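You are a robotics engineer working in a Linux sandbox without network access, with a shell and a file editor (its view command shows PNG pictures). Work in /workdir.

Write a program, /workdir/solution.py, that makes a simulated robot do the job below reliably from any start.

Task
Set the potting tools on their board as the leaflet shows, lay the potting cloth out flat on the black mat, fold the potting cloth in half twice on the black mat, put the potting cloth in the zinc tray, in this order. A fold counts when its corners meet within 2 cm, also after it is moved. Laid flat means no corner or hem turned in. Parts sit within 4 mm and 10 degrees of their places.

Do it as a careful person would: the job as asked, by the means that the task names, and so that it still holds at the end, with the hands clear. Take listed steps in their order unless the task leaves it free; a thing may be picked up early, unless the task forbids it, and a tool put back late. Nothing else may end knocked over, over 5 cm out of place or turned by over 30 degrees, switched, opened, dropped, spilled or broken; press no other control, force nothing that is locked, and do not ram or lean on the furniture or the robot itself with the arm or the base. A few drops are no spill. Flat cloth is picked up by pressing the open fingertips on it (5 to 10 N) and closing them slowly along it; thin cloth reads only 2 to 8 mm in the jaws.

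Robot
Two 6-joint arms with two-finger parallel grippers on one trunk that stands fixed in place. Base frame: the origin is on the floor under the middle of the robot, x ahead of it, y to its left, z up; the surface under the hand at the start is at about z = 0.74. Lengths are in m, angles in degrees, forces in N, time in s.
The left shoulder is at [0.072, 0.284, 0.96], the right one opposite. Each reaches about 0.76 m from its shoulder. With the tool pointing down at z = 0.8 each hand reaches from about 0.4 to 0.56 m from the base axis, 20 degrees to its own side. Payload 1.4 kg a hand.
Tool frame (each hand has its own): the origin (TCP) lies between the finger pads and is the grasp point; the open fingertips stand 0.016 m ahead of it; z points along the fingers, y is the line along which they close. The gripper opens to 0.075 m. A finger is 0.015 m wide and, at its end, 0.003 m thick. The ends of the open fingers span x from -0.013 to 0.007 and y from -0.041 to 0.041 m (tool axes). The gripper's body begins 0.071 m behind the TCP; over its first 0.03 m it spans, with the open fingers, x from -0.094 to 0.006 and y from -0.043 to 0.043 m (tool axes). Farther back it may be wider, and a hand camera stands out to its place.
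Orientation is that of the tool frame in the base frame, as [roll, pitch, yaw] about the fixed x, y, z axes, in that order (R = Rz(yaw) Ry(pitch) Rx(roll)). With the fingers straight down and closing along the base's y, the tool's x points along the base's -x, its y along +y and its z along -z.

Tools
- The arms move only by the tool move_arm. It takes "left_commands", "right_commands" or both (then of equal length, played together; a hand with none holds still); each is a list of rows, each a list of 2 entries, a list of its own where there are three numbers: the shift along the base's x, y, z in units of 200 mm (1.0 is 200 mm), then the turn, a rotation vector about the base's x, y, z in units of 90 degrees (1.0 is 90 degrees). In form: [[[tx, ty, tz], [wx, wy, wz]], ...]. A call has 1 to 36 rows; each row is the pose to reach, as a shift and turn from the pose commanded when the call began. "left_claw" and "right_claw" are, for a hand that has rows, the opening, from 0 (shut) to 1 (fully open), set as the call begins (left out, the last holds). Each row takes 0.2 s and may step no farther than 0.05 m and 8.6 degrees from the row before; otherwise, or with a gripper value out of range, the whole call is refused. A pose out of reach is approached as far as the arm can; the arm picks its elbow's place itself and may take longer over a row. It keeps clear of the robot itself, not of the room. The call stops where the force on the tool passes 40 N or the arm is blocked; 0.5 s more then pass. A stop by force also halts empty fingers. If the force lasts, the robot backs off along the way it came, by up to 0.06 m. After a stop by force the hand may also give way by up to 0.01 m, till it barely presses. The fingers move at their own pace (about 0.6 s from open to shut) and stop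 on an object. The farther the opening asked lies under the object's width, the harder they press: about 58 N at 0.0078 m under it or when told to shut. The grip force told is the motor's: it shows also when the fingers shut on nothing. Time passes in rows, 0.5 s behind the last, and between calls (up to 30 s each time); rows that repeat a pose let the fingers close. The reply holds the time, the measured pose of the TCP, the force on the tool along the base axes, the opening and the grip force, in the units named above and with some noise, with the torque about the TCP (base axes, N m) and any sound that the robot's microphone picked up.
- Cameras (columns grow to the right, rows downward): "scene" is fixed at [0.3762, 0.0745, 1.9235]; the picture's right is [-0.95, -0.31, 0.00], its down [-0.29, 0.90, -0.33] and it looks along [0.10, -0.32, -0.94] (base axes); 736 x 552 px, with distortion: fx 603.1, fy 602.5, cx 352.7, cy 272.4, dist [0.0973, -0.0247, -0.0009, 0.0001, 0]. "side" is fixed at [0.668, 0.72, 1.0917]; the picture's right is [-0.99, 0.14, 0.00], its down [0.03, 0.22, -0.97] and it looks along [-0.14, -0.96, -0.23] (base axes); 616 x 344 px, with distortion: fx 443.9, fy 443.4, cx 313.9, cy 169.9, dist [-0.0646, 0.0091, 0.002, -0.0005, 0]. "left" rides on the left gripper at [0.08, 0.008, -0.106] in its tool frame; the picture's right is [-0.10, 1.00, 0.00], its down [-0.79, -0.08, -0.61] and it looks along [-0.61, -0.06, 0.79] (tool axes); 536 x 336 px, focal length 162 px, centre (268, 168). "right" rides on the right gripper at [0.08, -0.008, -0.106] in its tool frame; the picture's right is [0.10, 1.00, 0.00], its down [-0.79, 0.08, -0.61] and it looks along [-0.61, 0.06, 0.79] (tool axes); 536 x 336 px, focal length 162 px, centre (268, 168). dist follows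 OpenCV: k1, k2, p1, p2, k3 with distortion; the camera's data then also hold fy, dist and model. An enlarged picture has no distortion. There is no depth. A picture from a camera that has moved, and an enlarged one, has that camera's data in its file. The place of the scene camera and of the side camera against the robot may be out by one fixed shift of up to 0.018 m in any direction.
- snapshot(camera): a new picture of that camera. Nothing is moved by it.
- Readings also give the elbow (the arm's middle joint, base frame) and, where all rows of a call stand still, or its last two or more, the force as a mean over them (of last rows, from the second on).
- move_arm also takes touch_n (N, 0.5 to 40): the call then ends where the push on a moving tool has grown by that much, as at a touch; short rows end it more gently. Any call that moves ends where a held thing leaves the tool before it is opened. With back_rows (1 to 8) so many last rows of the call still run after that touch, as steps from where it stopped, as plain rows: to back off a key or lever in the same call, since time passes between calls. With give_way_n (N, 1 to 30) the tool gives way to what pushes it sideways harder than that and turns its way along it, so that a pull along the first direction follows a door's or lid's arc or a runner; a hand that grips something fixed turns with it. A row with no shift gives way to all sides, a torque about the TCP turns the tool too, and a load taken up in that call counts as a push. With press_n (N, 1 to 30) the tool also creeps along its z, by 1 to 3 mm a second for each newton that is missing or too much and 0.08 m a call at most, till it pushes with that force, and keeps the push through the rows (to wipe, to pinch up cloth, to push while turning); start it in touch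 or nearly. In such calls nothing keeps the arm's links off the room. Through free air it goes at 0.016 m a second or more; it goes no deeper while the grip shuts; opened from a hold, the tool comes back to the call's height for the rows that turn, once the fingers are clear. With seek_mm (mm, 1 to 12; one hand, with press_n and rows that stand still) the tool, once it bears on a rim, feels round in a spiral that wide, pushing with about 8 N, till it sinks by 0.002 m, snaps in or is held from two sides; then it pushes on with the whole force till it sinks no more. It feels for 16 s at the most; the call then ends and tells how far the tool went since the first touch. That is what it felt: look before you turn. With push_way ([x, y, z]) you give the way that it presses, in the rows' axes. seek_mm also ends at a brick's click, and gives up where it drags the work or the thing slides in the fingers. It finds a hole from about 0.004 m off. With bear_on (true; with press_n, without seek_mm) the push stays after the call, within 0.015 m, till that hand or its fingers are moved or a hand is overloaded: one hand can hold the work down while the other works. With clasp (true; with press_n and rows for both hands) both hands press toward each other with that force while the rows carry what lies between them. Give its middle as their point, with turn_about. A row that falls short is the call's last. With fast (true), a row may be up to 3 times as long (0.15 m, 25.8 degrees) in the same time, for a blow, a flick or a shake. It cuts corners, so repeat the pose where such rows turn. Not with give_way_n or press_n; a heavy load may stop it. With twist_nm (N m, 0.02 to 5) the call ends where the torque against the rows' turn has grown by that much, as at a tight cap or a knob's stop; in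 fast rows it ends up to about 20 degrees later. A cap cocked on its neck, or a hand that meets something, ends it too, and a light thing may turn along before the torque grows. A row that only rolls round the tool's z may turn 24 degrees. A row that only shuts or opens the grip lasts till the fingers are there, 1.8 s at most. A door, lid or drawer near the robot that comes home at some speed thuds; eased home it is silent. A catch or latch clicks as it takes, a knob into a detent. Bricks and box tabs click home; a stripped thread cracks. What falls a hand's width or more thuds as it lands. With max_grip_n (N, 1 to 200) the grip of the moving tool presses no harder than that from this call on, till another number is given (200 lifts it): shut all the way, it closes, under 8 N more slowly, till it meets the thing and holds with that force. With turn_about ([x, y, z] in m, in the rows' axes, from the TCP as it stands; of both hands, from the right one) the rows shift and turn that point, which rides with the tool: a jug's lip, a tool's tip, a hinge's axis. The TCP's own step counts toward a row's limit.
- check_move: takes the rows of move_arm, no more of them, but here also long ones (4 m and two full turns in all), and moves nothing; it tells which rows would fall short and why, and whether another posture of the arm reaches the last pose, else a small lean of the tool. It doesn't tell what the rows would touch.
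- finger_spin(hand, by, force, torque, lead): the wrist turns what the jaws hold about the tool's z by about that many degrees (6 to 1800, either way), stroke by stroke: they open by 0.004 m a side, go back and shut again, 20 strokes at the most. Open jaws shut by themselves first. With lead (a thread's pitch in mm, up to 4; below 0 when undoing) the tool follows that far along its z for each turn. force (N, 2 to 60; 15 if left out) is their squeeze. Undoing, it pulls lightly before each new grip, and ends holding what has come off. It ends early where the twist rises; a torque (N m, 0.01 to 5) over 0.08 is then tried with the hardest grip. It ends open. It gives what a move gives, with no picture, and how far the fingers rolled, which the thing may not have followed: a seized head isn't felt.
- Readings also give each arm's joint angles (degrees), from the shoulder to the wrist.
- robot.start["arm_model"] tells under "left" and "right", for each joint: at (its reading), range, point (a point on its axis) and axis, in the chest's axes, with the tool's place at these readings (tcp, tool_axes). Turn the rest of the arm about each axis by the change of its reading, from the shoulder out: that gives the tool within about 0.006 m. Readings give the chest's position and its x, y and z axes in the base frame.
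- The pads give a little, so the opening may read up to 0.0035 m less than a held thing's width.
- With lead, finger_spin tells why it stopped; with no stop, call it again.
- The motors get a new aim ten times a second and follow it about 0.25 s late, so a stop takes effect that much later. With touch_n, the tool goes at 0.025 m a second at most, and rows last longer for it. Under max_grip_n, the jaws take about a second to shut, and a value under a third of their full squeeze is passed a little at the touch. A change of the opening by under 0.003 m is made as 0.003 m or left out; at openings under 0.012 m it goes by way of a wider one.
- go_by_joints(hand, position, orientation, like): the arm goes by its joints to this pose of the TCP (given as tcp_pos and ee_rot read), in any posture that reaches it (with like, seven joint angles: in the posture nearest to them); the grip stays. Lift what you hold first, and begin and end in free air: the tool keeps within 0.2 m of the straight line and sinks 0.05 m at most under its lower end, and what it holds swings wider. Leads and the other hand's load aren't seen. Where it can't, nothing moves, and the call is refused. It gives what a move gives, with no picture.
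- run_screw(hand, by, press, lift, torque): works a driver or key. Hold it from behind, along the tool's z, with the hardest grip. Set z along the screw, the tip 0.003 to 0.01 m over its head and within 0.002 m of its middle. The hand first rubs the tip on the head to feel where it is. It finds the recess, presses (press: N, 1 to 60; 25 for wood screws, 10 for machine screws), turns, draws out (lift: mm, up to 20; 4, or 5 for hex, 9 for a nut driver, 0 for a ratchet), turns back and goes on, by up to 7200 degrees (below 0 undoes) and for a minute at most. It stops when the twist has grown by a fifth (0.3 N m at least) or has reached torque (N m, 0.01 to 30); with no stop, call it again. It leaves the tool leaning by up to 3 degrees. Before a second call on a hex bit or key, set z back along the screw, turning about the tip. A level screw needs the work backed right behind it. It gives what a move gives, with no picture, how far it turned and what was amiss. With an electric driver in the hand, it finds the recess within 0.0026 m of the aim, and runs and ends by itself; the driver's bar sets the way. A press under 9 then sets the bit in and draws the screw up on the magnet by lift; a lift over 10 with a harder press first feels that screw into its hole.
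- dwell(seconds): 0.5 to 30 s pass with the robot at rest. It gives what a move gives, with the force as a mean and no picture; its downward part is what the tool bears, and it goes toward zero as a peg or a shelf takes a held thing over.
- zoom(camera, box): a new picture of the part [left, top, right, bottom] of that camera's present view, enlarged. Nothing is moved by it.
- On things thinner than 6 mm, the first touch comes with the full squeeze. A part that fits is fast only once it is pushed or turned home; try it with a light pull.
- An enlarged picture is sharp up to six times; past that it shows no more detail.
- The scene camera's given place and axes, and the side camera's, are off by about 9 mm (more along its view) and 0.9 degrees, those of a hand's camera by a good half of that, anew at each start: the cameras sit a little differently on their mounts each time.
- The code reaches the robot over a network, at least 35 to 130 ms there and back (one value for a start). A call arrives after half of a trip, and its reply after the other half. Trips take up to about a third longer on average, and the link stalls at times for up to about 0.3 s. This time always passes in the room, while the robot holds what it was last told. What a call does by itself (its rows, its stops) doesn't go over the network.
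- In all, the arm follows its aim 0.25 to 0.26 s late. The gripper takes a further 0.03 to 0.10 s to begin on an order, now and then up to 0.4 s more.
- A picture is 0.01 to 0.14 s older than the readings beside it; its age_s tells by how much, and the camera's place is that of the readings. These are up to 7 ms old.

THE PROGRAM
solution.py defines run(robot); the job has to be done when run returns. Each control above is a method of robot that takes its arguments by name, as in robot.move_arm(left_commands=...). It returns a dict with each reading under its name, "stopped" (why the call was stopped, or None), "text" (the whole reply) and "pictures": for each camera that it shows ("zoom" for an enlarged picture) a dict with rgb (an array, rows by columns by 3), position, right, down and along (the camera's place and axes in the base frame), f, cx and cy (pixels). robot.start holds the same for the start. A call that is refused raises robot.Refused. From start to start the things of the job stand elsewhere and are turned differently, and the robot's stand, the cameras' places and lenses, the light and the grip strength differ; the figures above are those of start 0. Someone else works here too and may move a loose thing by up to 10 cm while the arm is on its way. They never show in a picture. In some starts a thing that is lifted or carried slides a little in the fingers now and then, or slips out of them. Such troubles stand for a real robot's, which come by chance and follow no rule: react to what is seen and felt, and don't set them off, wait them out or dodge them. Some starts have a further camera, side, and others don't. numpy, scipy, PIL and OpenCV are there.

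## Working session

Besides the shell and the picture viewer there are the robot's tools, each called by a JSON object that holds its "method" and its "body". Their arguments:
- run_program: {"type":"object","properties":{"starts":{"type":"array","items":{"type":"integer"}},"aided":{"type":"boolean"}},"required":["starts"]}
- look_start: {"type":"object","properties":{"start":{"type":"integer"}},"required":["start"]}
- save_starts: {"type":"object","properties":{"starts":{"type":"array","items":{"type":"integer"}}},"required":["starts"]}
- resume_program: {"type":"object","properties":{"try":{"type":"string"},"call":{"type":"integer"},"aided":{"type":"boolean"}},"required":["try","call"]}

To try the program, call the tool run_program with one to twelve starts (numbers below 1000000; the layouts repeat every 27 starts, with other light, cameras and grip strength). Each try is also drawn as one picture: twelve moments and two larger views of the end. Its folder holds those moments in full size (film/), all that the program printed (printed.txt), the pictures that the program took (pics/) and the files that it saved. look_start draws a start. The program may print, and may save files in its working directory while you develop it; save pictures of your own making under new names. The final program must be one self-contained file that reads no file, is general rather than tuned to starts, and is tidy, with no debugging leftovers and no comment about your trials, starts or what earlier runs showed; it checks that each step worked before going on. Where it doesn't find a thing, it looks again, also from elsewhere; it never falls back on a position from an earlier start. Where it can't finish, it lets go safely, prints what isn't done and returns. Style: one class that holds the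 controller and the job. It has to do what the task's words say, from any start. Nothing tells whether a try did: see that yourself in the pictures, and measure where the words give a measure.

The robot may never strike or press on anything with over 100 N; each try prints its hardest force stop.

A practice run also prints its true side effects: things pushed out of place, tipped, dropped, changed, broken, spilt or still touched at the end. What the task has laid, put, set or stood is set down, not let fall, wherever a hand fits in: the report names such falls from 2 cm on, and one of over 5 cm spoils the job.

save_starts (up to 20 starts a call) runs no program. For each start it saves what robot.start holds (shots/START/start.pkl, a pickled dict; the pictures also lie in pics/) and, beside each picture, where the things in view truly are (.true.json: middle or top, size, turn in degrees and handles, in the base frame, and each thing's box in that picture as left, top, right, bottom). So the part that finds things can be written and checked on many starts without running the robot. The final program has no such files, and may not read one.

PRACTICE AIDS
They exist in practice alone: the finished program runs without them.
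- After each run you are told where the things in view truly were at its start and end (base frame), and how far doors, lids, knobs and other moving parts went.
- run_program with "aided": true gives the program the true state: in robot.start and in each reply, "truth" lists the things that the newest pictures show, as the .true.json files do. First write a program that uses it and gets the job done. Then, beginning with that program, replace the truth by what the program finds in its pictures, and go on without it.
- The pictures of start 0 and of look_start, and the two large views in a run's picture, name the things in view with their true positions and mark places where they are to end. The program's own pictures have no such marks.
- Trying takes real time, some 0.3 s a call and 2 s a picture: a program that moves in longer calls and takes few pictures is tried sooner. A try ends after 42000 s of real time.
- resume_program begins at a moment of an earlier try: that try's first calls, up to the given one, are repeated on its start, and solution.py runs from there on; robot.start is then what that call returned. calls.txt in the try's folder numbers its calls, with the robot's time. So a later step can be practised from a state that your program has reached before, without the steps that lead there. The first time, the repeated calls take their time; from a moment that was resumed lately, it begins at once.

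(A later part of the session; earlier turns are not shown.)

```bash
cd /workdir && cat > t18.py <<'E'
exec(open('/workdir/mock.py').read())
import matplotlib; matplotlib.use('Agg')
E
python3 t18.py 2>&1 | tail -1; cat > t18.py <<'E'
exec(open('/workdir/mock.py').read())
ims=[]
for i in range(27):
    im=np.full((330,250,3),255,np.uint8)
    def px(p): p=np.asarray(p);return np.round(np.stack([p[...,0]*250+10,165-p[...,1]*200*1.0],-1)).astype(np.int32)
    def px(p): p=np.asarray(p);return np.round(np.stack([p[...,0]*220+20,165-p[...,1]*220],-1)).astype(np.int32)
    t=layout(i)
    def rect(T,h,col): cv2.polylines(im,[px(apply(T,[[h[0],h[1],0],[-h[0],h[1],0],[-h[0],-h[1],0],[h[0],-h[1],0]]))],True,col,2)
    rect(pose(p=PLATFORM[0]),PLATFORM[1],(128,128,128))
    for h in HANDS:
        for r in (.54,.68): cv2.circle(im,tuple(px(SHOULDER[h]).tolist()),int(r*220),(200,200,255),1)
    if 'black mat' in t: rect(TT(t['black mat']),MAT_HALF,(0,0,0))
    if 'zinc tray' in t: rect(TT(t['zinc tray']),TRAY_HALF,(0,150,150))
    B=TT(t['tool board']);rect(B,BOARD_HALF,(160,90,0))
    for x,y,r in ((.041,.136,.025),(-.043,.136,.021),(.041,.066,.01),(-.043,.066,.01)): cv2.circle(im,tuple(px(apply(B,[x,y,0])).tolist()),int(r*220),(255,0,0),-1)
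    cv2.putText(im,str(i),(200,20),0,.6,(0,0,0),2);cv2.rectangle(im,(0,0),(249,329),(0,0,0));ims.append(im)
save('tmp/m.png',np.vstack([np.hstack((ims+[ims[0]*0])[k:k+7]) for k in range(0,28,7)]))
E
python3 t18.py
```

```text
ModuleNotFoundError: No module named 'matplotlib'
```

View /workdir/tmp/m.png

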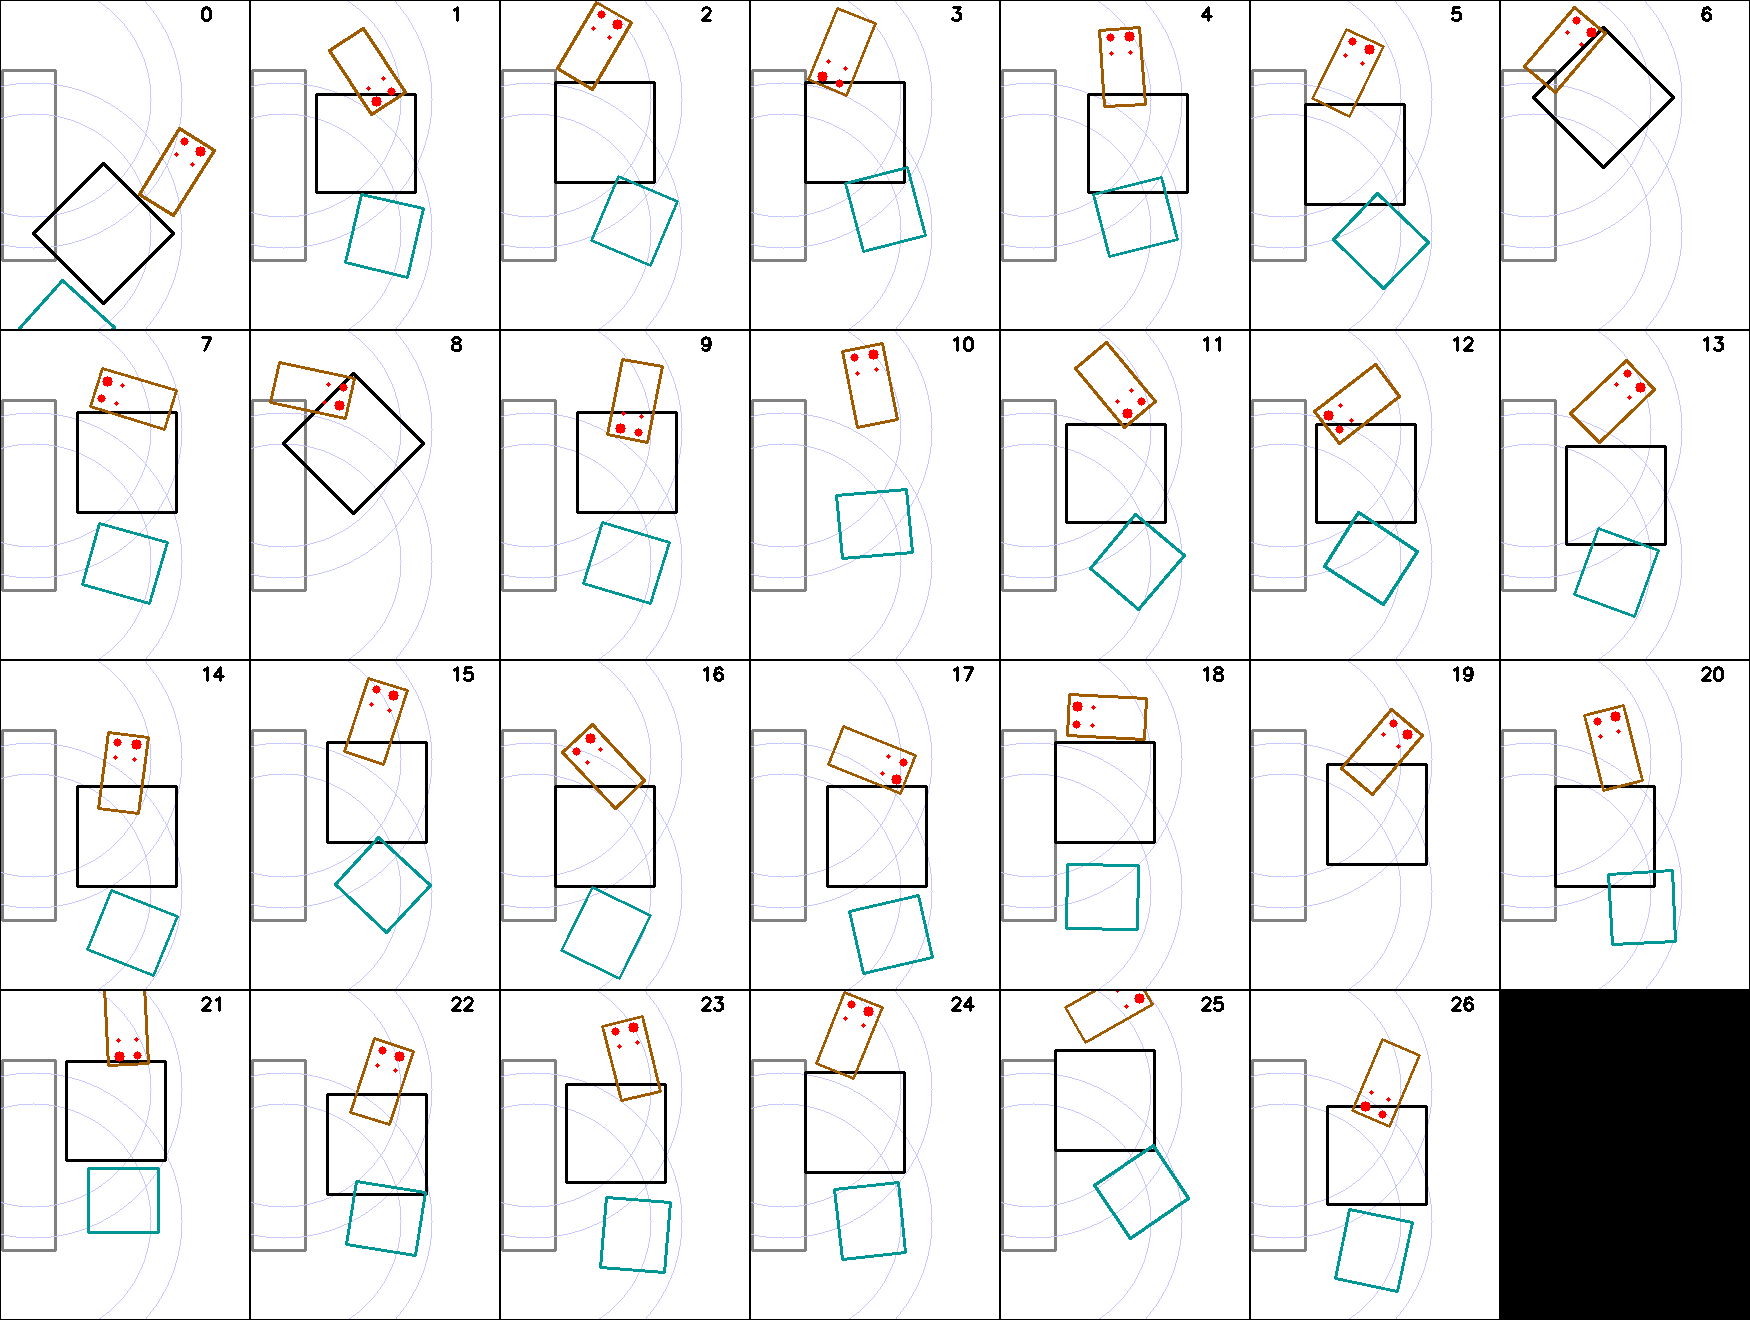

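```bash
cd /workdir
cat > t17.py <<'E'
exec(open('/workdir/mock.py').read())
i=int(sys.argv[1]);j,t=mock_job(i);j.dev_things=board_talls(j);m=j.mat[:2,3];F=j.table_frame();j.tray=shifted(j.tray,-.1*F[:3,1])
f2=j.plan_second_fold;pr=j.plan_routes;pc=j.plan_carry;n=[0]
def a(g,mid,cr,*k):
    r=f2(g,mid,cr,*k);n[0]+=1
    if n[0]<14: print('second',mid-m,round(np.degrees(heading(cr))),'%.1f'%r.cost)
    return r
def b(h,pts,*k):
    r=pc(h,pts,*k)
    if n[0]<14:
        print('   carry',h,'%.1f'%r[1],pts[-8],pts[-1])
        if r[0]: T=np.array(r[0]);s,room=j.pose_quality(h,T,.01,skip=('table',OTHER[h]));print('       room',np.round(room*1e3).astype(int).tolist(),'lean',np.round(np.degrees(np.arccos(-T[:,2,2]))).astype(int).tolist())
    return r
j.plan_second_fold=a;j.plan_carry=b
j.plan_first_fold(m-.02*F[:2,0]-.02*F[:2,1],heading(j.mat[:,0]))
E
python3 t17.py 2 | cut -c1-220 | head -50
```

```text
second [ 0.02 -0.06] 110 1.0
   carry left 13.4 [0.5134 0.3036 0.965 ] [0.5931 0.0847 0.747 ]
       room [60, 104, 156, 163, 162, 161, 161, 160, 162, 160, 159, 158, 150, 145, 132, 119, 119, 106, 95] lean [0, 0, 0, 0, 6, 12, 18, 27, 32, 32, 32, 32, 27, 27, 27, 27, 27, 27, 27]
   carry right 2.8 [0.1864 0.1846 0.965 ] [ 0.2661 -0.0344  0.747 ]
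       room [129, 141, 148, 152, 154, 155, 154, 135, 122, 111, 105, 102, 51, 48, 51, 62, 55, 42, 34] lean [0, 0, 6, 12, 12, 12, 12, 12, 18, 24, 30, 32, 27, 18, 6, 0, 6, 12, 12]
second [ 0.02 -0.04] 100 0.7
   carry left 19.6 [0.5489 0.3017 0.965 ] [0.5893 0.0723 0.747 ]
       room [61, 105, 157, 162, 161, 160, 160, 161, 159, 157, 155, 153, 143, 135, 118, 115, 117, 104, 94] lean [6, 6, 6, 6, 12, 18, 27, 32, 32, 32, 32, 32, 27, 27, 27, 27, 27, 27, 27]
   carry right 3.8 [0.2062 0.2413 0.965 ] [0.2466 0.0118 0.747 ]
       room [129, 141, 148, 152, 153, 154, 152, 136, 125, 115, 111, 106, 62, 57, 51, 57, 54, 34, 33] lean [0, 0, 6, 12, 12, 12, 12, 12, 18, 24, 32, 38, 32, 27, 18, 6, 6, 12, 18]
second [ 0.   -0.04] 110 0.7
   carry left 14.5 [0.4934 0.3236 0.965 ] [0.5731 0.1047 0.747 ]
       room [61, 105, 157, 162, 162, 162, 162, 161, 162, 162, 161, 160, 154, 150, 144, 126, 119, 116, 106] lean [6, 6, 6, 6, 12, 18, 24, 27, 32, 32, 32, 32, 27, 27, 27, 27, 27, 27, 27]
   carry right 3.0 [0.1664 0.2046 0.965 ] [ 0.2461 -0.0144  0.747 ]
       room [129, 141, 148, 152, 154, 155, 148, 129, 116, 106, 101, 99, 46, 34, 32, 44, 57, 45, 34] lean [0, 0, 6, 12, 12, 12, 12, 12, 12, 18, 30, 32, 27, 12, 0, 6, 12, 18, 18]
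second [ 0.02 -0.06] 120 inf
second [ 0.02 -0.08] 100 0.7
   carry left 16.8 [0.5489 0.2617 0.965 ] [0.5893 0.0323 0.747 ]
       room [61, 105, 157, 162, 161, 160, 160, 158, 159, 157, 155, 153, 143, 137, 131, 122, 111, 97, 84] lean [6, 6, 6, 6, 12, 18, 24, 27, 32, 32, 32, 32, 27, 27, 27, 27, 27, 27, 27]
   carry right 3.2 [0.2062 0.2013 0.965 ] [ 0.2466 -0.0282  0.747 ]
       room [129, 141, 148, 151, 151, 152, 150, 137, 125, 115, 111, 107, 62, 56, 55, 61, 54, 34, 33] lean [0, 0, 6, 8, 8, 8, 8, 8, 12, 18, 30, 32, 27, 18, 6, 0, 6, 12, 18]
second [ 0.02 -0.02] 90 0.7
   carry left 19.3 [ 0.58  -0.034  0.965] [0.58  0.199 0.747]
       room [61, 105, 157, 162, 160, 156, 151, 147, 141, 139, 125, 123, 126, 123, 112, 116, 117, 81, 56] lean [6, 6, 6, 6, 6, 12, 18, 24, 27, 32, 32, 38, 38, 32, 27, 27, 27, 27, 27]
   carry right 3.4 [ 0.232 -0.034  0.965] [0.232 0.199 0.747]
       room [129, 146, 152, 155, 157, 158, 155, 138, 130, 122, 122, 122, 81, 71, 65, 65, 45, 28, 25] lean [0, 6, 12, 18, 12, 6, 6, 6, 6, 6, 6, 6, 0, 0, 0, 0, 0, 17, 23]
second [ 0.02 -0.02] 90 0.7
   carry left 26.6 [0.58  0.294 0.965] [0.58  0.061 0.747]
       room [61, 105, 157, 162, 161, 159, 158, 159, 155, 151, 149, 147, 129, 118, 110, 116, 115, 105, 96] lean [6, 6, 6, 6, 12, 18, 27, 32, 32, 32, 32, 32, 27, 27, 27, 27, 27, 27, 27]
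   carry right 6.0 [0.232 0.294 0.965] [0.232 0.061 0.747]
       room [129, 141, 148, 151, 150, 149, 148, 138, 129, 121, 120, 118, 80, 69, 62, 63, 45, 31, 35] lean [0, 0, 6, 8, 8, 8, 12, 18, 24, 32, 38, 45, 38, 32, 17, 8, 0, 12, 23]
second [ 0.02 -0.08] 120 inf
second [ 0.   -0.02] 100 0.7
   carry left 20.8 [0.5289 0.3217 0.965 ] [0.5693 0.0923 0.747 ]
       room [61, 105, 157, 162, 161, 161, 161, 162, 160, 158, 157, 156, 148, 145, 131, 119, 121, 114, 106] lean [6, 6, 6, 6, 12, 18, 27, 32, 32, 32, 32, 32, 27, 27, 27, 27, 27, 27, 27]
   carry right 4.1 [0.1862 0.2613 0.965 ] [0.2266 0.0318 0.747 ]
       room [129, 141, 148, 151, 151, 150, 148, 130, 118, 108, 105, 100, 50, 40, 32, 37, 48, 38, 33] lean [0, 0, 6, 8, 8, 8, 12, 12, 18, 24, 32, 38, 32, 27, 18, 6, 6, 18, 24]
second [0. 0.] 110 1.2
   carry left 17.6 [0.4934 0.3636 0.965 ] [0.5731 0.1447 0.747 ]
       room [61, 105, 157, 162, 162, 162, 162, 161, 162, 161, 161, 160, 153, 150, 145, 120, 99, 95, 100] lean [6, 6, 6, 6, 12, 18, 24, 27, 32, 32, 32, 32, 27, 27, 27, 27, 27, 27, 27]
   carry right 3.4 [0.1664 0.2446 0.965 ] [0.2461 0.0256 0.747 ]
       room [129, 141, 148, 152, 153, 154, 148, 129, 115, 106, 102, 98, 45, 33, 30, 42, 54, 33, 34] lean [0, 0, 6, 12, 12, 12, 12, 12, 18, 24, 32, 38, 32, 24, 12, 0, 6, 12, 18]
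second [ 0.02 -0.06] 90 0.6
   carry left 23.4 [0.58  0.254 0.965] [0.58  0.021 0.747]
       room [61, 105, 157, 162, 161, 159, 159, 159, 156, 152, 149, 146, 129, 127, 126, 118, 109, 97, 86] lean [6, 6, 6, 6, 12, 18, 27, 32, 32, 32, 32, 32, 27, 27, 27, 27, 27, 27, 27]
   carry right 4.5 [0.232 0.254 0.965] [0.232 0.021 0.747]
       room [129, 141, 148, 151, 151, 151, 151, 138, 129, 121, 120, 119, 80, 70, 65, 65, 62, 41, 36] lean [0, 0, 6, 8, 8, 8, 12, 12, 18, 30, 32, 38, 32, 17, 8, 0, 12, 18, 24]
second [ 0.02 -0.02] 100 0.9
   carry left 15.8 [ 0.6058 -0.0013  0.965 ] [0.5654 0.2282 0.747 ]
       room [61, 105, 157, 162, 159, 155, 150, 144, 141, 139, 138, 131, 125, 123, 115, 120, 99, 70, 57] lean [6, 6, 6, 12, 12, 18, 18, 24, 27, 32, 38, 45, 38, 32, 27, 27, 27, 27, 27]
```

```bash
cd /workdir && python3 - <<'E'
s=open('src/q_fold.py').read()
a=s.index('            spread = [unit(SHOULDER'); b=s.index('            for k in np.argsort(cost)')
s=s[:a]+'''            cost = cost + 3 * (1 - square_on @ crease)
            ends = {h: middles + SIDE[h] * u * (length - HEM_INSET) + way * (length / 2 - RIDGE) for h in HANDS}
            cost = cost + arms_crossing(ends) + arms_crossing({h: p - way * (length + FOLD_DRAG) for h, p in ends.items()})
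            for h, end in ends.items():
                last, first, second = (np.linalg.norm(p - SHOULDER[h][:2], axis=1)
                                       for p in (end, end - way * length, middles + SIDE[h] * crease * 0.08))
                cost = cost + (8 * np.maximum(last - 0.58, 0) + 8 * np.maximum(first - 0.6, 0) + 8 * np.maximum(second - 0.5, 0)
                               + 8 * np.maximum(0.22 - np.minimum(last, first), 0) + 15 * np.maximum(0.06 - map_value(ground, ground.room, end), 0))
'''+s[b:]
s=s.replace('''        for grip, swing, side in itertools''','''        square_on = unit(sum(SIDE[h] * unit(SHOULDER[h][:2] - self.mat[:2, 3]) for h in HANDS))
        for grip, swing, side in itertools''')
open('src/q_fold.py','w').write(s)
s=open('src/d_space.py').read()
s+='''

def arms_crossing(places):
    """A rough cost for hands at these places (n x 2 for each) that stand in the way of each other's arm."""
    cost = 0.0
    for h in HANDS:
        arm, other = places[h] - SHOULDER[h][:2], places[OTHER[h]] - SHOULDER[h][:2]
        aside = SIDE[h] * (arm[:, 1] * other[:, 0] - arm[:, 0] * other[:, 1]) / np.linalg.norm(arm, axis=1)
        cost = cost + 25 * np.maximum(0.15 - aside, 0) * ((arm * (other - arm)).sum(1) < 0)
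    return cost
'''
open('src/d_space.py','w').write(s)
E
cat > t17.py <<'E'
exec(open('/workdir/mock.py').read())
def flat_place(j):
    g=j.ground_costs();M=box_grid(j.mat[:2,3],(.1,.1),.01)[:,:2];best=None
    for d in (0,-.15,.15,-.3,.3,.785):
        yaw=heading(j.mat[:,0])+d;c=j.footprint_costs(g,M,direction(yaw),(.195,.195))+.5*np.maximum(M[:,0]-.42,0)
        if best is None or c.min()<best[0]: best=(c.min(),M[c.argmin()],yaw)
    return best
for i in map(int,sys.argv[1:]):
    try: j,t=mock_job(i)
    except KeyError: print(i,'no truth');continue
    j.dev_things=board_talls(j);m=j.mat[:2,3];t0=time.time();F=j.table_frame();j.tray=shifted(j.tray,-.15*F[:3,1])
    c,mid,yaw=flat_place(j);p=j.plan_first_fold(mid,yaw)
    print(i,m,'flat %.2f'%c,np.round(mid-m,2),round(np.degrees(wrap(yaw-heading(j.mat[:,0])))),'%.1fs'%(time.time()-t0),p and (round(np.degrees(heading(p.grip.u))),round(np.degrees(p.swing)),np.round(p.middle-m,2).tolist(),round(np.degrees(heading(p.way))),np.round(p.parts,1).tolist()))
E
(python3 t17.py $(seq 0 2 26) > tmp/a.txt & python3 t17.py $(seq 1 2 26) > tmp/b.txt; wait); sort -n tmp/a.txt tmp/b.txt
```

```text
0 [ 0.379 -0.308] flat 0.10 [0.03 0.  ] 0 1.7s (135, -100, [-0.02, 0.06], -55, [6.0, 1.6, 43.1])
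1 [0.436 0.1  ] flat 0.21 [-0.01 -0.09] 0 9.1s (90, 60, [-0.02, -0.02], 60, [1.6, 2.2, 8.0])
2 [0.386 0.15 ] flat 0.00 [ 0.01 -0.01] 0 9.7s (90, 60, [0.0, -0.08], 60, [1.6, 1.6, 7.4])
3 [0.386 0.15 ] flat 0.09 [ 0.01 -0.04] 0 10.5s (90, 60, [0.0, -0.08], 60, [1.6, 1.6, 7.1])
4 [0.536 0.1  ] flat 0.14 [-0.01 -0.05] 0 1.0s None
5 [0.386 0.05 ] flat 0.06 [ 0.01 -0.02] 0 12.3s (90, 50, [-0.02, -0.02], 50, [1.9, 1.8, 5.8])
6 no truth
7 [0.486 0.15 ] flat 0.10 [ 0.   -0.04] -9 6.0s (81, 60, [-0.04, -0.06], 51, [2.3, 2.6, 8.5])
8 no truth
9 [0.486 0.15 ] flat 0.72 [-0.02 -0.1 ] -9 7.3s (81, 60, [-0.06, -0.08], 51, [3.1, 2.8, 8.1])
10 no truth
11 [0.436 0.1  ] flat 0.00 [-0.01 -0.01] 0 9.5s (90, 50, [-0.02, -0.02], 50, [1.7, 2.2, 6.7])
12 [0.436 0.1  ] flat 0.14 [ 0.02 -0.04] 17 9.9s (17, 0, [-0.04, -0.06], -73, [1.3, 0.6, 3.6])
13 [0.436 0.   ] flat 0.00 [-0.01 -0.01] 0 8.3s (90, 40, [-0.02, 0.0], 40, [1.2, 3.0, 4.9])
14 [ 0.486 -0.05 ] flat 0.39 [-0.03 -0.09] 0 4.7s (90, -60, [-0.02, -0.1], -60, [3.0, 3.7, 13.7])
15 [0.486 0.15 ] flat 0.23 [-0.01 -0.07] 0 4.3s (90, 50, [-0.04, -0.08], 50, [2.7, 2.7, 7.5])
16 [ 0.386 -0.05 ] flat 0.19 [ 0.01 -0.07] 0 7.3s (90, -60, [0.0, -0.04], -60, [1.8, 1.5, 7.3])
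17 [ 0.486 -0.05 ] flat 0.04 [-0.01 -0.03] 0 3.8s (90, -40, [-0.04, 0.0], -40, [1.8, 2.9, 6.2])
18 [0.386 0.15 ] flat 0.00 [ 0.   -0.01] 0 10.5s (90, 60, [0.0, -0.08], 60, [1.6, 1.6, 7.4])
19 no truth
20 [ 0.386 -0.05 ] flat 0.00 [ 0.   -0.01] 0 10.5s (90, -50, [-0.02, -0.02], -50, [1.3, 1.6, 6.1])
21 [0.436 0.2  ] flat 0.01 [-0.01 -0.03] 0 8.3s None
22 [0.486 0.05 ] flat 0.46 [-0.03 -0.09] 0 6.2s (90, -40, [-0.08, -0.1], -40, [3.2, 2.4, 5.5])
23 [0.436 0.1  ] flat 0.14 [-0.01 -0.05] 0 8.8s (90, 50, [-0.02, -0.02], 50, [2.1, 2.2, 6.4])
24 [0.386 0.15 ] flat 0.00 [ 0.   -0.01] 0 9.5s (90, 60, [0.0, -0.08], 60, [1.6, 1.6, 7.4])
25 [0.386 0.25 ] flat 0.00 [ 0.   -0.01] 0 1.6s (90, -70, [0.02, -0.12], 110, [1.1, 1.6, 8.1])
26 [0.486 0.   ] flat 0.24 [ 0.   -0.08] -9 2.2s (81, -70, [-0.02, -0.06], -79, [2.8, 2.0, 10.8])
```

```bash
cd /workdir && cat > exp/e5.py <<'E'
def run(robot):
    j=restore(robot);v,C=top(j,'0');C=C[:,:2]
    p=j.fold_first(C.mean(0),heading(C[3]-C[0]+C[2]-C[1]));j.park();v,C=top(j,'1');log(misfit(j));checkpoint(j)
    if p:
        (c,(a,b),ang)=cv2.minAreaRect((v.outline*1000).astype(np.float32));u=direction(math.radians(ang+(90 if a>b else 0)));log(c,a,b,ang)
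        p=j.fold_second(np.array(c)/1000,u,min(a,b)/1000);j.park();v,C=top(j,'2');log(misfit(j));sidepic(j,'pack',np.r_[v.middle,MAT_Z],.12)
    checkpoint(j);times(j)
E
./mk.sh clib e5
```

```text
(no output)
```

{"method": "resume_program", "body": {"try": "024_start2", "call": 219, "aided": true}}

```text
start 2: the program ran to its end; ended at 391 s after 4 calls; force stops 0; side effects: none; picture: runs/029_start2/film.png
truly, at the start (base frame, m): tool board middle [0.337, 0.545, 0.751], turned -30.0 degrees; red mini spade middle [0.58, -0.22, 0.754], turned 157.0 degrees; yellow mini rake middle [0.519, -0.37, 0.755], turned 157.0 degrees; blue mini brush middle [0.603, -0.17, 0.754], turned 157.0 degrees; purple mini dibber middle [0.54, -0.32, 0.754], turned 158.0 degrees; white mini fork middle [0.559, -0.269, 0.754], turned 158.0 degrees; squeeze bottle middle [0.453, -0.186, 0.808], turned 67.0 degrees; air blower middle [0.482, -0.117, 0.802], turned 67.0 degrees; sealed powder tub middle [0.425, -0.254, 0.769], turned 67.0 degrees; twine spool middle [0.397, -0.322, 0.77], turned 67.0 degrees; potting cloth middle [0.363, 0.199, 0.772], its own corners [[0.261, 0.248, 0.748], [0.362, 0.195, 0.743], [0.501, 0.137, 0.744], [0.282, 0.238, 0.779]], 18% lying open; black mat top [0.386, 0.15, 0.742], turned -90.0 degrees; kit tray top [0.518, -0.252, 0.745], turned 67.0 degrees; zinc tray middle [0.518, -0.252, 0.749], turned 67.0 degrees
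truly, at the end (base frame, m): tool board middle [0.337, 0.545, 0.751], turned -30.0 degrees; red mini spade middle [0.58, -0.22, 0.754], turned 157.0 degrees; yellow mini rake middle [0.519, -0.37, 0.755], turned 157.0 degrees; blue mini brush middle [0.603, -0.17, 0.754], turned 157.0 degrees; purple mini dibber middle [0.54, -0.32, 0.754], turned 158.0 degrees; white mini fork middle [0.559, -0.269, 0.754], turned 158.0 degrees; squeeze bottle middle [0.453, -0.186, 0.808], turned 67.0 degrees; air blower middle [0.482, -0.117, 0.802], turned 67.0 degrees; sealed powder tub middle [0.425, -0.254, 0.769], turned 67.0 degrees; twine spool middle [0.397, -0.322, 0.77], turned 67.0 degrees; potting cloth middle [0.413, 0.137, 0.743], its own corners [[0.229, 0.327, 0.745], [0.232, -0.039, 0.756], [0.596, -0.054, 0.746], [0.602, 0.321, 0.743]], 100% lying open; black mat top [0.386, 0.15, 0.742], turned -90.0 degrees; kit tray top [0.518, -0.252, 0.745], turned 67.0 degrees
```

```bash
cd /workdir && python3 fm.py 5 .75
```

```text
== 029_start2
restored /workdir/runs/024_start2/ck_219.pkl 0.0007483314773547212
0 corners [[229, 327, 745], [232, -39, 756], [596, -54, 746], [602, 321, 743]] 1.0 0.756 t 384 n 220
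1 corners [[229, 327, 745], [232, -39, 756], [596, -54, 746], [602, 321, 743]] 1.0 0.756 t 384 n 221
{}
CHECKPOINT  call 222 clock 389.9
CHECKPOINT  call 223 clock 390.9
real {'zoom': 4, 'dwell': 1} cpu 5

2 frames
```

```bash
cd /workdir
cat exp/geo.py; python3 - <<'E'
exec(open('/workdir/dev.py').read())
S={}
for i in range(40):
    for n,t in truth(i).items():
        if 'size' in t and 'cloth' not in n: S.setdefault(n,[]).append(t['size'])
for n,s in S.items(): print(n,np.min(s,0),np.max(s,0))
t=truth(1)
for n in t: print(n,{k:v for k,v in t[n].items() if k not in('name','box')})
L=pickle.load(open('runs/009_start28/log.pkl','rb'));print(type(L),len(L));print([ (x if isinstance(x,str) else list(x.keys()) if isinstance(x,dict) else type(x)) for x in list(L)[:3]])
E
ls runs/009_start28/pics | head -80 | tr '\n' ' '
```

```text
def box_round(cam,P,margin=8):
    u=project(cam,P);lo=u.min(0)-margin;hi=u.max(0)+margin;h,w=cam.rgb.shape[:2]
    return [max(0,lo[0]),max(0,lo[1]),min(w,hi[0]),min(h,hi[1])]
def run(robot):
    j=PottingJob(robot); D={}
    j.park(); f=j.survey(); m=j.calibrate(); log('miss',m)
    for h in HANDS:
        e=j.errors[h]; log(h,np.degrees(e[:16]),e[16:19]*1e3,np.degrees(e[19:22]),e[22:]*1e3,'band',np.degrees(j.band[h]))
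    log('mat',j.mat[:3,3],np.degrees(heading(j.mat[:,0])),'board',j.board[:3,3],np.degrees(heading(j.board[:,0])),'tray',j.tray[:3,3])
    D['sight']=[(s.hand,slim(s.cam),s.from_mat) for s in j.sightings]
    sc=j.picture('scene');D['scene']=slim(sc); D['state']={k:getattr(j,k) for k in ('errors','band','gains','scene_pose','mat','board','tray')}
    D['tray']=slim(j.picture('scene',box_round(sc,apply(j.tray,box_corners([0,0,.04],[.16,.145,.04])))))
    D['hull']=[];D['items']=[]
    h='right'
    for roll,g in ((0,.075),(90,.075),(-90,.075),(0,0),(0,.03)):
        T=pose(hand_axes(0.3,np.radians(88))@turn([0,0,np.radians(roll)]),[.66,-.15,.97])
        q,sl=j.angles_for(h,T);log('slack',sl)
        j.play({h:j.swing(h,q)},{h:g},still=2,free=True)
        T=j.where(h)
        D['hull'].append((T,j.gap(h),slim(j.picture('scene',box_round(sc,apply(T,box_corners([0,0,-.09],[.11,.11,.11])))))))
    j.set_jaws(h,.075)
    tr=things(robot.start)
    for name in ('air blower','squeeze bottle','sealed powder tub','twine spool','red mini spade','white mini fork','yellow mini rake'):
        c=np.array(tr[name]['centre']);
        for yaw,d in ((.0,.2),(.9,.19)):
            T=pose(hand_axes(yaw+heading(c-SHOULDER[h]),.25),[0,0,0]);cam=T@MOUNT[h]
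            p=c-np.r_[direction(yaw+heading(c-SHOULDER[h])),0]*(.11 if 'mini' not in name else -.03);p[2]=.895 if 'mini' not in name else .885
            T[:3,3]=p;q,sl=j.angles_for(h,T)
            if sl<0.05: log('skip',name,yaw);continue
            j.play({h:j.swing(h,q)},still=2,free=True)
            cam=j.picture(h);z=j.picture(h,box_round(cam,box_corners(c,[.035,.035,.065] if 'mini' not in name else [.07,.07,.01])))
            D['items'].append((name,slim(cam),slim(z)))
    pickle.dump(D,open('log.pkl','wb'))
tool board [0.184 0.35  0.02 ] [0.184 0.35  0.02 ]
red mini spade [0.145 0.022 0.018] [0.145 0.022 0.018]
yellow mini rake [0.143 0.027 0.021] [0.143 0.027 0.021]
blue mini brush [0.141 0.022 0.018] [0.141 0.022 0.018]
purple mini dibber [0.142 0.018 0.018] [0.142 0.018 0.018]
white mini fork [0.146 0.018 0.018] [0.146 0.018 0.018]
squeeze bottle [0.042 0.042 0.126] [0.042 0.042 0.126]
air blower [0.049 0.049 0.112] [0.049 0.049 0.112]
sealed powder tub [0.05  0.05  0.047] [0.05  0.05  0.047]
twine spool [0.038 0.038 0.05 ] [0.038 0.038 0.05 ]
black mat [0.45 0.45] [0.45 0.45]
kit tray [0.314 0.284] [0.314 0.284]
zinc tray [0.32  0.29  0.016] [0.32  0.29  0.016]
tool board {'centre': [0.442, 0.427, 0.751], 'size': [0.184, 0.35, 0.02], 'yaw': -147.0, 'tilt': 0, 'foot_top_z': [0.74, 0.763]}
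red mini spade {'centre': [0.462, -0.362, 0.753], 'size': [0.145, 0.022, 0.018], 'yaw': -13.0, 'tilt': 0, 'foot_top_z': [0.744, 0.762]}
yellow mini rake {'centre': [0.497, -0.204, 0.754], 'size': [0.143, 0.027, 0.021], 'yaw': -13.0, 'tilt': 0, 'foot_top_z': [0.744, 0.765]}
blue mini brush {'centre': [0.448, -0.414, 0.753], 'size': [0.141, 0.022, 0.018], 'yaw': -13.0, 'tilt': 0, 'foot_top_z': [0.744, 0.762]}
purple mini dibber {'centre': [0.484, -0.256, 0.753], 'size': [0.142, 0.018, 0.018], 'yaw': -13.0, 'tilt': 0, 'foot_top_z': [0.744, 0.762]}
white mini fork {'centre': [0.474, -0.309, 0.753], 'size': [0.146, 0.018, 0.018], 'yaw': -13.0, 'tilt': 0, 'foot_top_z': [0.744, 0.762]}
squeeze bottle {'centre': [0.593, -0.374, 0.807], 'size': [0.042, 0.042, 0.126], 'yaw': -103.0, 'tilt': 0, 'foot_top_z': [0.744, 0.87]}
air blower {'centre': [0.576, -0.446, 0.8], 'size': [0.049, 0.049, 0.112], 'yaw': -103.0, 'tilt': 0, 'foot_top_z': [0.744, 0.856]}
sealed powder tub {'centre': [0.609, -0.302, 0.767], 'size': [0.05, 0.05, 0.047], 'yaw': -103.0, 'tilt': 0, 'foot_top_z': [0.744, 0.791]}
twine spool {'centre': [0.625, -0.23, 0.769], 'size': [0.038, 0.038, 0.05], 'yaw': -103.0, 'tilt': 0, 'foot_top_z': [0.744, 0.794]}
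potting cloth {'centre': [0.44, 0.089, 0.764], 'corners': [[0.458, 0.184, 0.773], [0.339, 0.162, 0.743], [0.506, -0.05, 0.747], [0.554, 0.029, 0.743]], 'top_z': 0.805, 'own_corners': [[0.339, 0.162, 0.743], [0.428, 0.092, 0.743], [0.546, 0.012, 0.743], [0.366, 0.131, 0.77]], 'lies_open': 0.2}
black mat {'top': [0.436, 0.1, 0.742], 'size': [0.45, 0.45], 'yaw': -90.0}
kit tray {'top': [0.518, -0.319, 0.744], 'size': [0.314, 0.284], 'yaw': -103.0}
zinc tray {'centre': [0.518, -0.319, 0.748], 'size': [0.32, 0.29, 0.016], 'yaw': -103.0, 'tilt': 0, 'foot_top_z': [0.74, 0.756]}
<class 'dict'> 6
['sight', 'scene', 'state']
000_left.json 000_left.png 000_right.json 000_right.png 000_scene.json 000_scene.png 000_side.json 000_side.png 002_scene.json 002_scene.png 005_left.json 005_left.png 007_left.json 007_left.png 010_left.json 010_left.png 012_left.json 012_left.png 015_left.json 015_left.png 017_left.json 017_left.png 020_left.json 020_left.png 022_left.json 022_left.png 025_left.json 025_left.png 029_right.json 029_right.png 032_right.json 032_right.png 034_right.json 034_right.png 037_right.json 037_right.png 039_right.json 039_right.png 042_right.json 042_right.png 044_right.json 044_right.png 047_right.json 047_right.png 049_right.json 049_right.png 052_scene.json 052_scene.png 053_zoom.json 053_zoom.png 056_zoom.json 056_zoom.png 058_zoom.json 058_zoom.png 061_zoom.json 061_zoom.png 063_zoom.json 063_zoom.png 065_zoom.json 065_zoom.png 069_right.json 069_right.png 070_zoom.json 070_zoom.png 073_right.json 073_right.png 074_zoom.json 074_zoom.png 076_right.json 076_right.png 077_zoom.json 077_zoom.png 079_right.json 079_right.png 080_zoom.json 080_zoom.png 083_right.json 083_right.png 084_zoom.json 084_zoom.png 
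```

```bash
cd /workdir && ls runs/009_start28/pics/*zoom.png | tail -n +7 | tr '\n' ' '; python3 - <<'E'
import glob
from tools_m import montage
f=sorted(glob.glob('runs/009_start28/pics/*zoom.png'));montage([f[0]]+f[6:],'tmp/m.png',5,.5,['']*20)
E
```

```text
runs/009_start28/pics/070_zoom.png runs/009_start28/pics/074_zoom.png runs/009_start28/pics/077_zoom.png runs/009_start28/pics/080_zoom.png runs/009_start28/pics/084_zoom.png runs/009_start28/pics/087_zoom.png runs/009_start28/pics/090_zoom.png runs/009_start28/pics/094_zoom.png runs/009_start28/pics/097_zoom.png runs/009_start28/pics/100_zoom.png runs/009_start28/pics/104_zoom.png runs/009_start28/pics/107_zoom.png runs/009_start28/pics/110_zoom.png runs/009_start28/pics/114_zoom.png 
```

View /workdir/tmp/m.png

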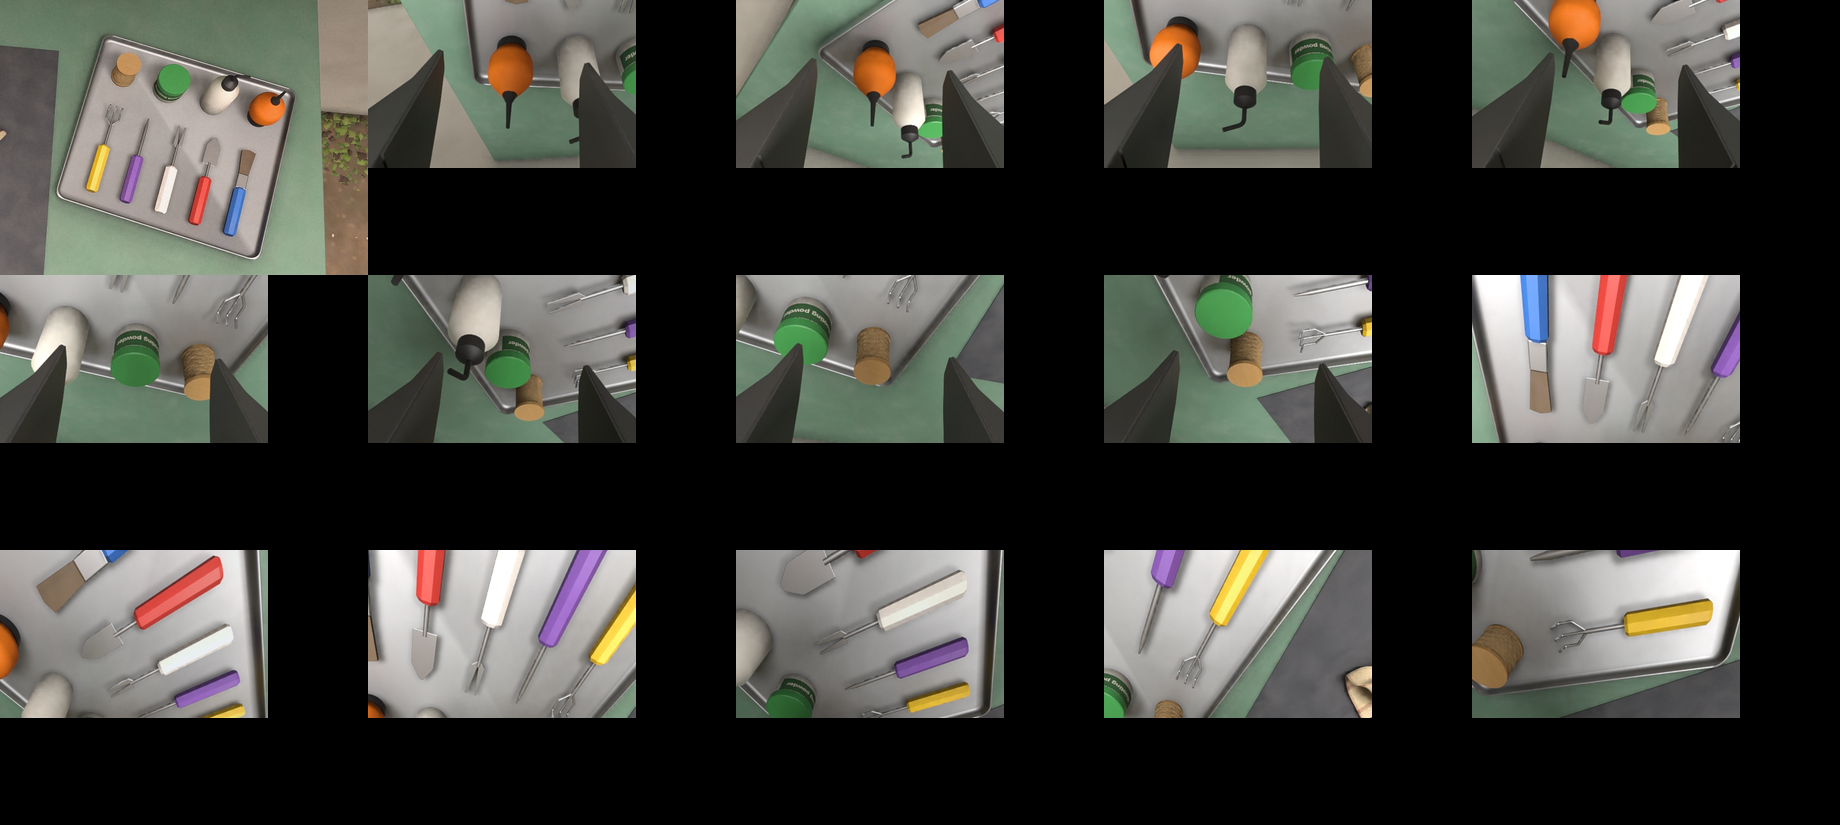

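```bash
cd /workdir && cat > exp/g2.py <<'E'
def run(robot):
    j=restore(robot);j.robot.snapshot(camera='scene');tr=j.robot.truth;h='right';D=[]
    for name in ('air blower','squeeze bottle','sealed powder tub','twine spool'):
        c=np.array(tr[name]['centre']);a=heading(c-SHOULDER[h])
        T=pose(hand_axes(a,math.radians(52)),np.r_[c[:2]-.07*direction(a),.812]);j.travel(h,T,.075,still=4)
        z=j.zoom_on(h,box_corners(c,[.03,.03,tr[name]['size'][2]/2+.006]));D.append((name,slim(z),tr[name]))
    j.park([h]);h='left'
    for y in (.1,-.07):
        c=apply(j.board,[0,y,0]);a=heading(j.board[:,1])+math.pi
        R=hand_axes(heading(c-SHOULDER[h]),math.radians(-15));T=pose(R,c+[0,0,.2]);T=shifted(T,c+[0,0,.2]-(T@MOUNT[h])[:3,3]+np.r_[-.04*direction(heading(c-SHOULDER[h])),0])
        j.travel(h,T,.075,still=4);D.append(('board',slim(j.zoom_on(h,apply(j.board,box_corners([0,y,0],[.095,.1,0])))),j.board))
    for h in HANDS:
        for g in (.075,.04,0):
            j.work_jaws([h],g);j.reading=j.robot.dwell(seconds=.5);D.append(('tips'+h,slim(j.picture(h,[188,90,348,190])),j.gap(h),j.errors[h]))
    pickle.dump(D,open('log.pkl','wb'))
E
./mk.sh clib g2
```

```text
(no output)
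```

{"method": "resume_program", "body": {"try": "022_start1", "call": 41, "aided": true}}

```text
start 1: the program ran to its end; ended at 122 s after 34 calls; force stops 0; side effects: none; picture: runs/030_start1/film.png
truly, at the start (base frame, m): tool board middle [0.442, 0.427, 0.751], turned -147.0 degrees; red mini spade middle [0.462, -0.362, 0.753], turned -13.0 degrees; yellow mini rake middle [0.497, -0.204, 0.754], turned -13.0 degrees; blue mini brush middle [0.448, -0.414, 0.753], turned -13.0 degrees; purple mini dibber middle [0.484, -0.256, 0.753], turned -13.0 degrees; white mini fork middle [0.474, -0.309, 0.753], turned -13.0 degrees; squeeze bottle middle [0.593, -0.374, 0.807], turned -103.0 degrees; air blower middle [0.576, -0.446, 0.8], turned -103.0 degrees; sealed powder tub middle [0.609, -0.302, 0.767], turned -103.0 degrees; twine spool middle [0.625, -0.23, 0.769], turned -103.0 degrees; potting cloth middle [0.44, 0.089, 0.764], its own corners [[0.339, 0.162, 0.743], [0.428, 0.092, 0.743], [0.546, 0.012, 0.743], [0.366, 0.131, 0.77]], 20% lying open; black mat top [0.436, 0.1, 0.742], turned -90.0 degrees; kit tray top [0.518, -0.319, 0.744], turned -103.0 degrees; zinc tray middle [0.518, -0.319, 0.748], turned -103.0 degrees
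truly, at the end (base frame, m): tool board middle [0.442, 0.427, 0.751], turned -147.0 degrees; red mini spade middle [0.462, -0.362, 0.753], turned -13.0 degrees; yellow mini rake middle [0.497, -0.204, 0.754], turned -13.0 degrees; blue mini brush middle [0.448, -0.414, 0.753], turned -13.0 degrees; purple mini dibber middle [0.484, -0.256, 0.753], turned -13.0 degrees; white mini fork middle [0.474, -0.309, 0.753], turned -13.0 degrees; squeeze bottle middle [0.593, -0.374, 0.807], turned -103.0 degrees; air blower middle [0.576, -0.446, 0.8], turned -103.0 degrees; sealed powder tub middle [0.609, -0.302, 0.767], turned -103.0 degrees; twine spool middle [0.625, -0.23, 0.769], turned -103.0 degrees; potting cloth middle [0.44, 0.089, 0.764], its own corners [[0.339, 0.162, 0.743], [0.428, 0.092, 0.743], [0.546, 0.012, 0.743], [0.366, 0.131, 0.77]], 20% lying open; kit tray top [0.518, -0.319, 0.744], turned -103.0 degrees; leaflet middle [0.763, 0.433, 0.873], turned -85.0 degrees
```

```bash
cd /workdir && cat > t19.py <<'E'
exec(open('/workdir/dev.py').read())
D=pickle.load(open('runs/030_start1/log.pkl','rb'));ims=[]
for n,z,t in D[:4]:
    cam=NS(**z);c=np.array(t['centre']);c[2]=.744;d=unit((c-cam.T[:3,3])*[1,1,0]);T=pose(np.array([np.cross(d,UP),UP,-d]).T,c)
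    im=np.ascontiguousarray(ortho(cam,T,-.04,.04,-.01,.14,.00018))
    for k in range(0,140,10):
        y=int((.14-k/1000)/.00018);cv2.line(im,(0,y),(30,y),(255,255,0));cv2.putText(im,str(k),(32,y+4),0,.4,(255,255,0))
        for x in range(-30,31,10): cv2.circle(im,(int((x+40)/.18),y),1,(0,255,255),-1)
    ims.append(im);print(n,cam.T[:3,3],norm((c-cam.T[:3,3])[:2]))
save('tmp/m.png',np.hstack(ims))
E
python3 t19.py
```

```text
air blower [ 0.3753 -0.3923  0.8179] 0.20772721496491023
squeeze bottle [ 0.3896 -0.3498  0.8205] 0.20479015686290347
sealed powder tub [ 0.4028 -0.3033  0.8195] 0.20623874216000798
twine spool [ 0.417  -0.2597  0.8156] 0.21010946159532118
```

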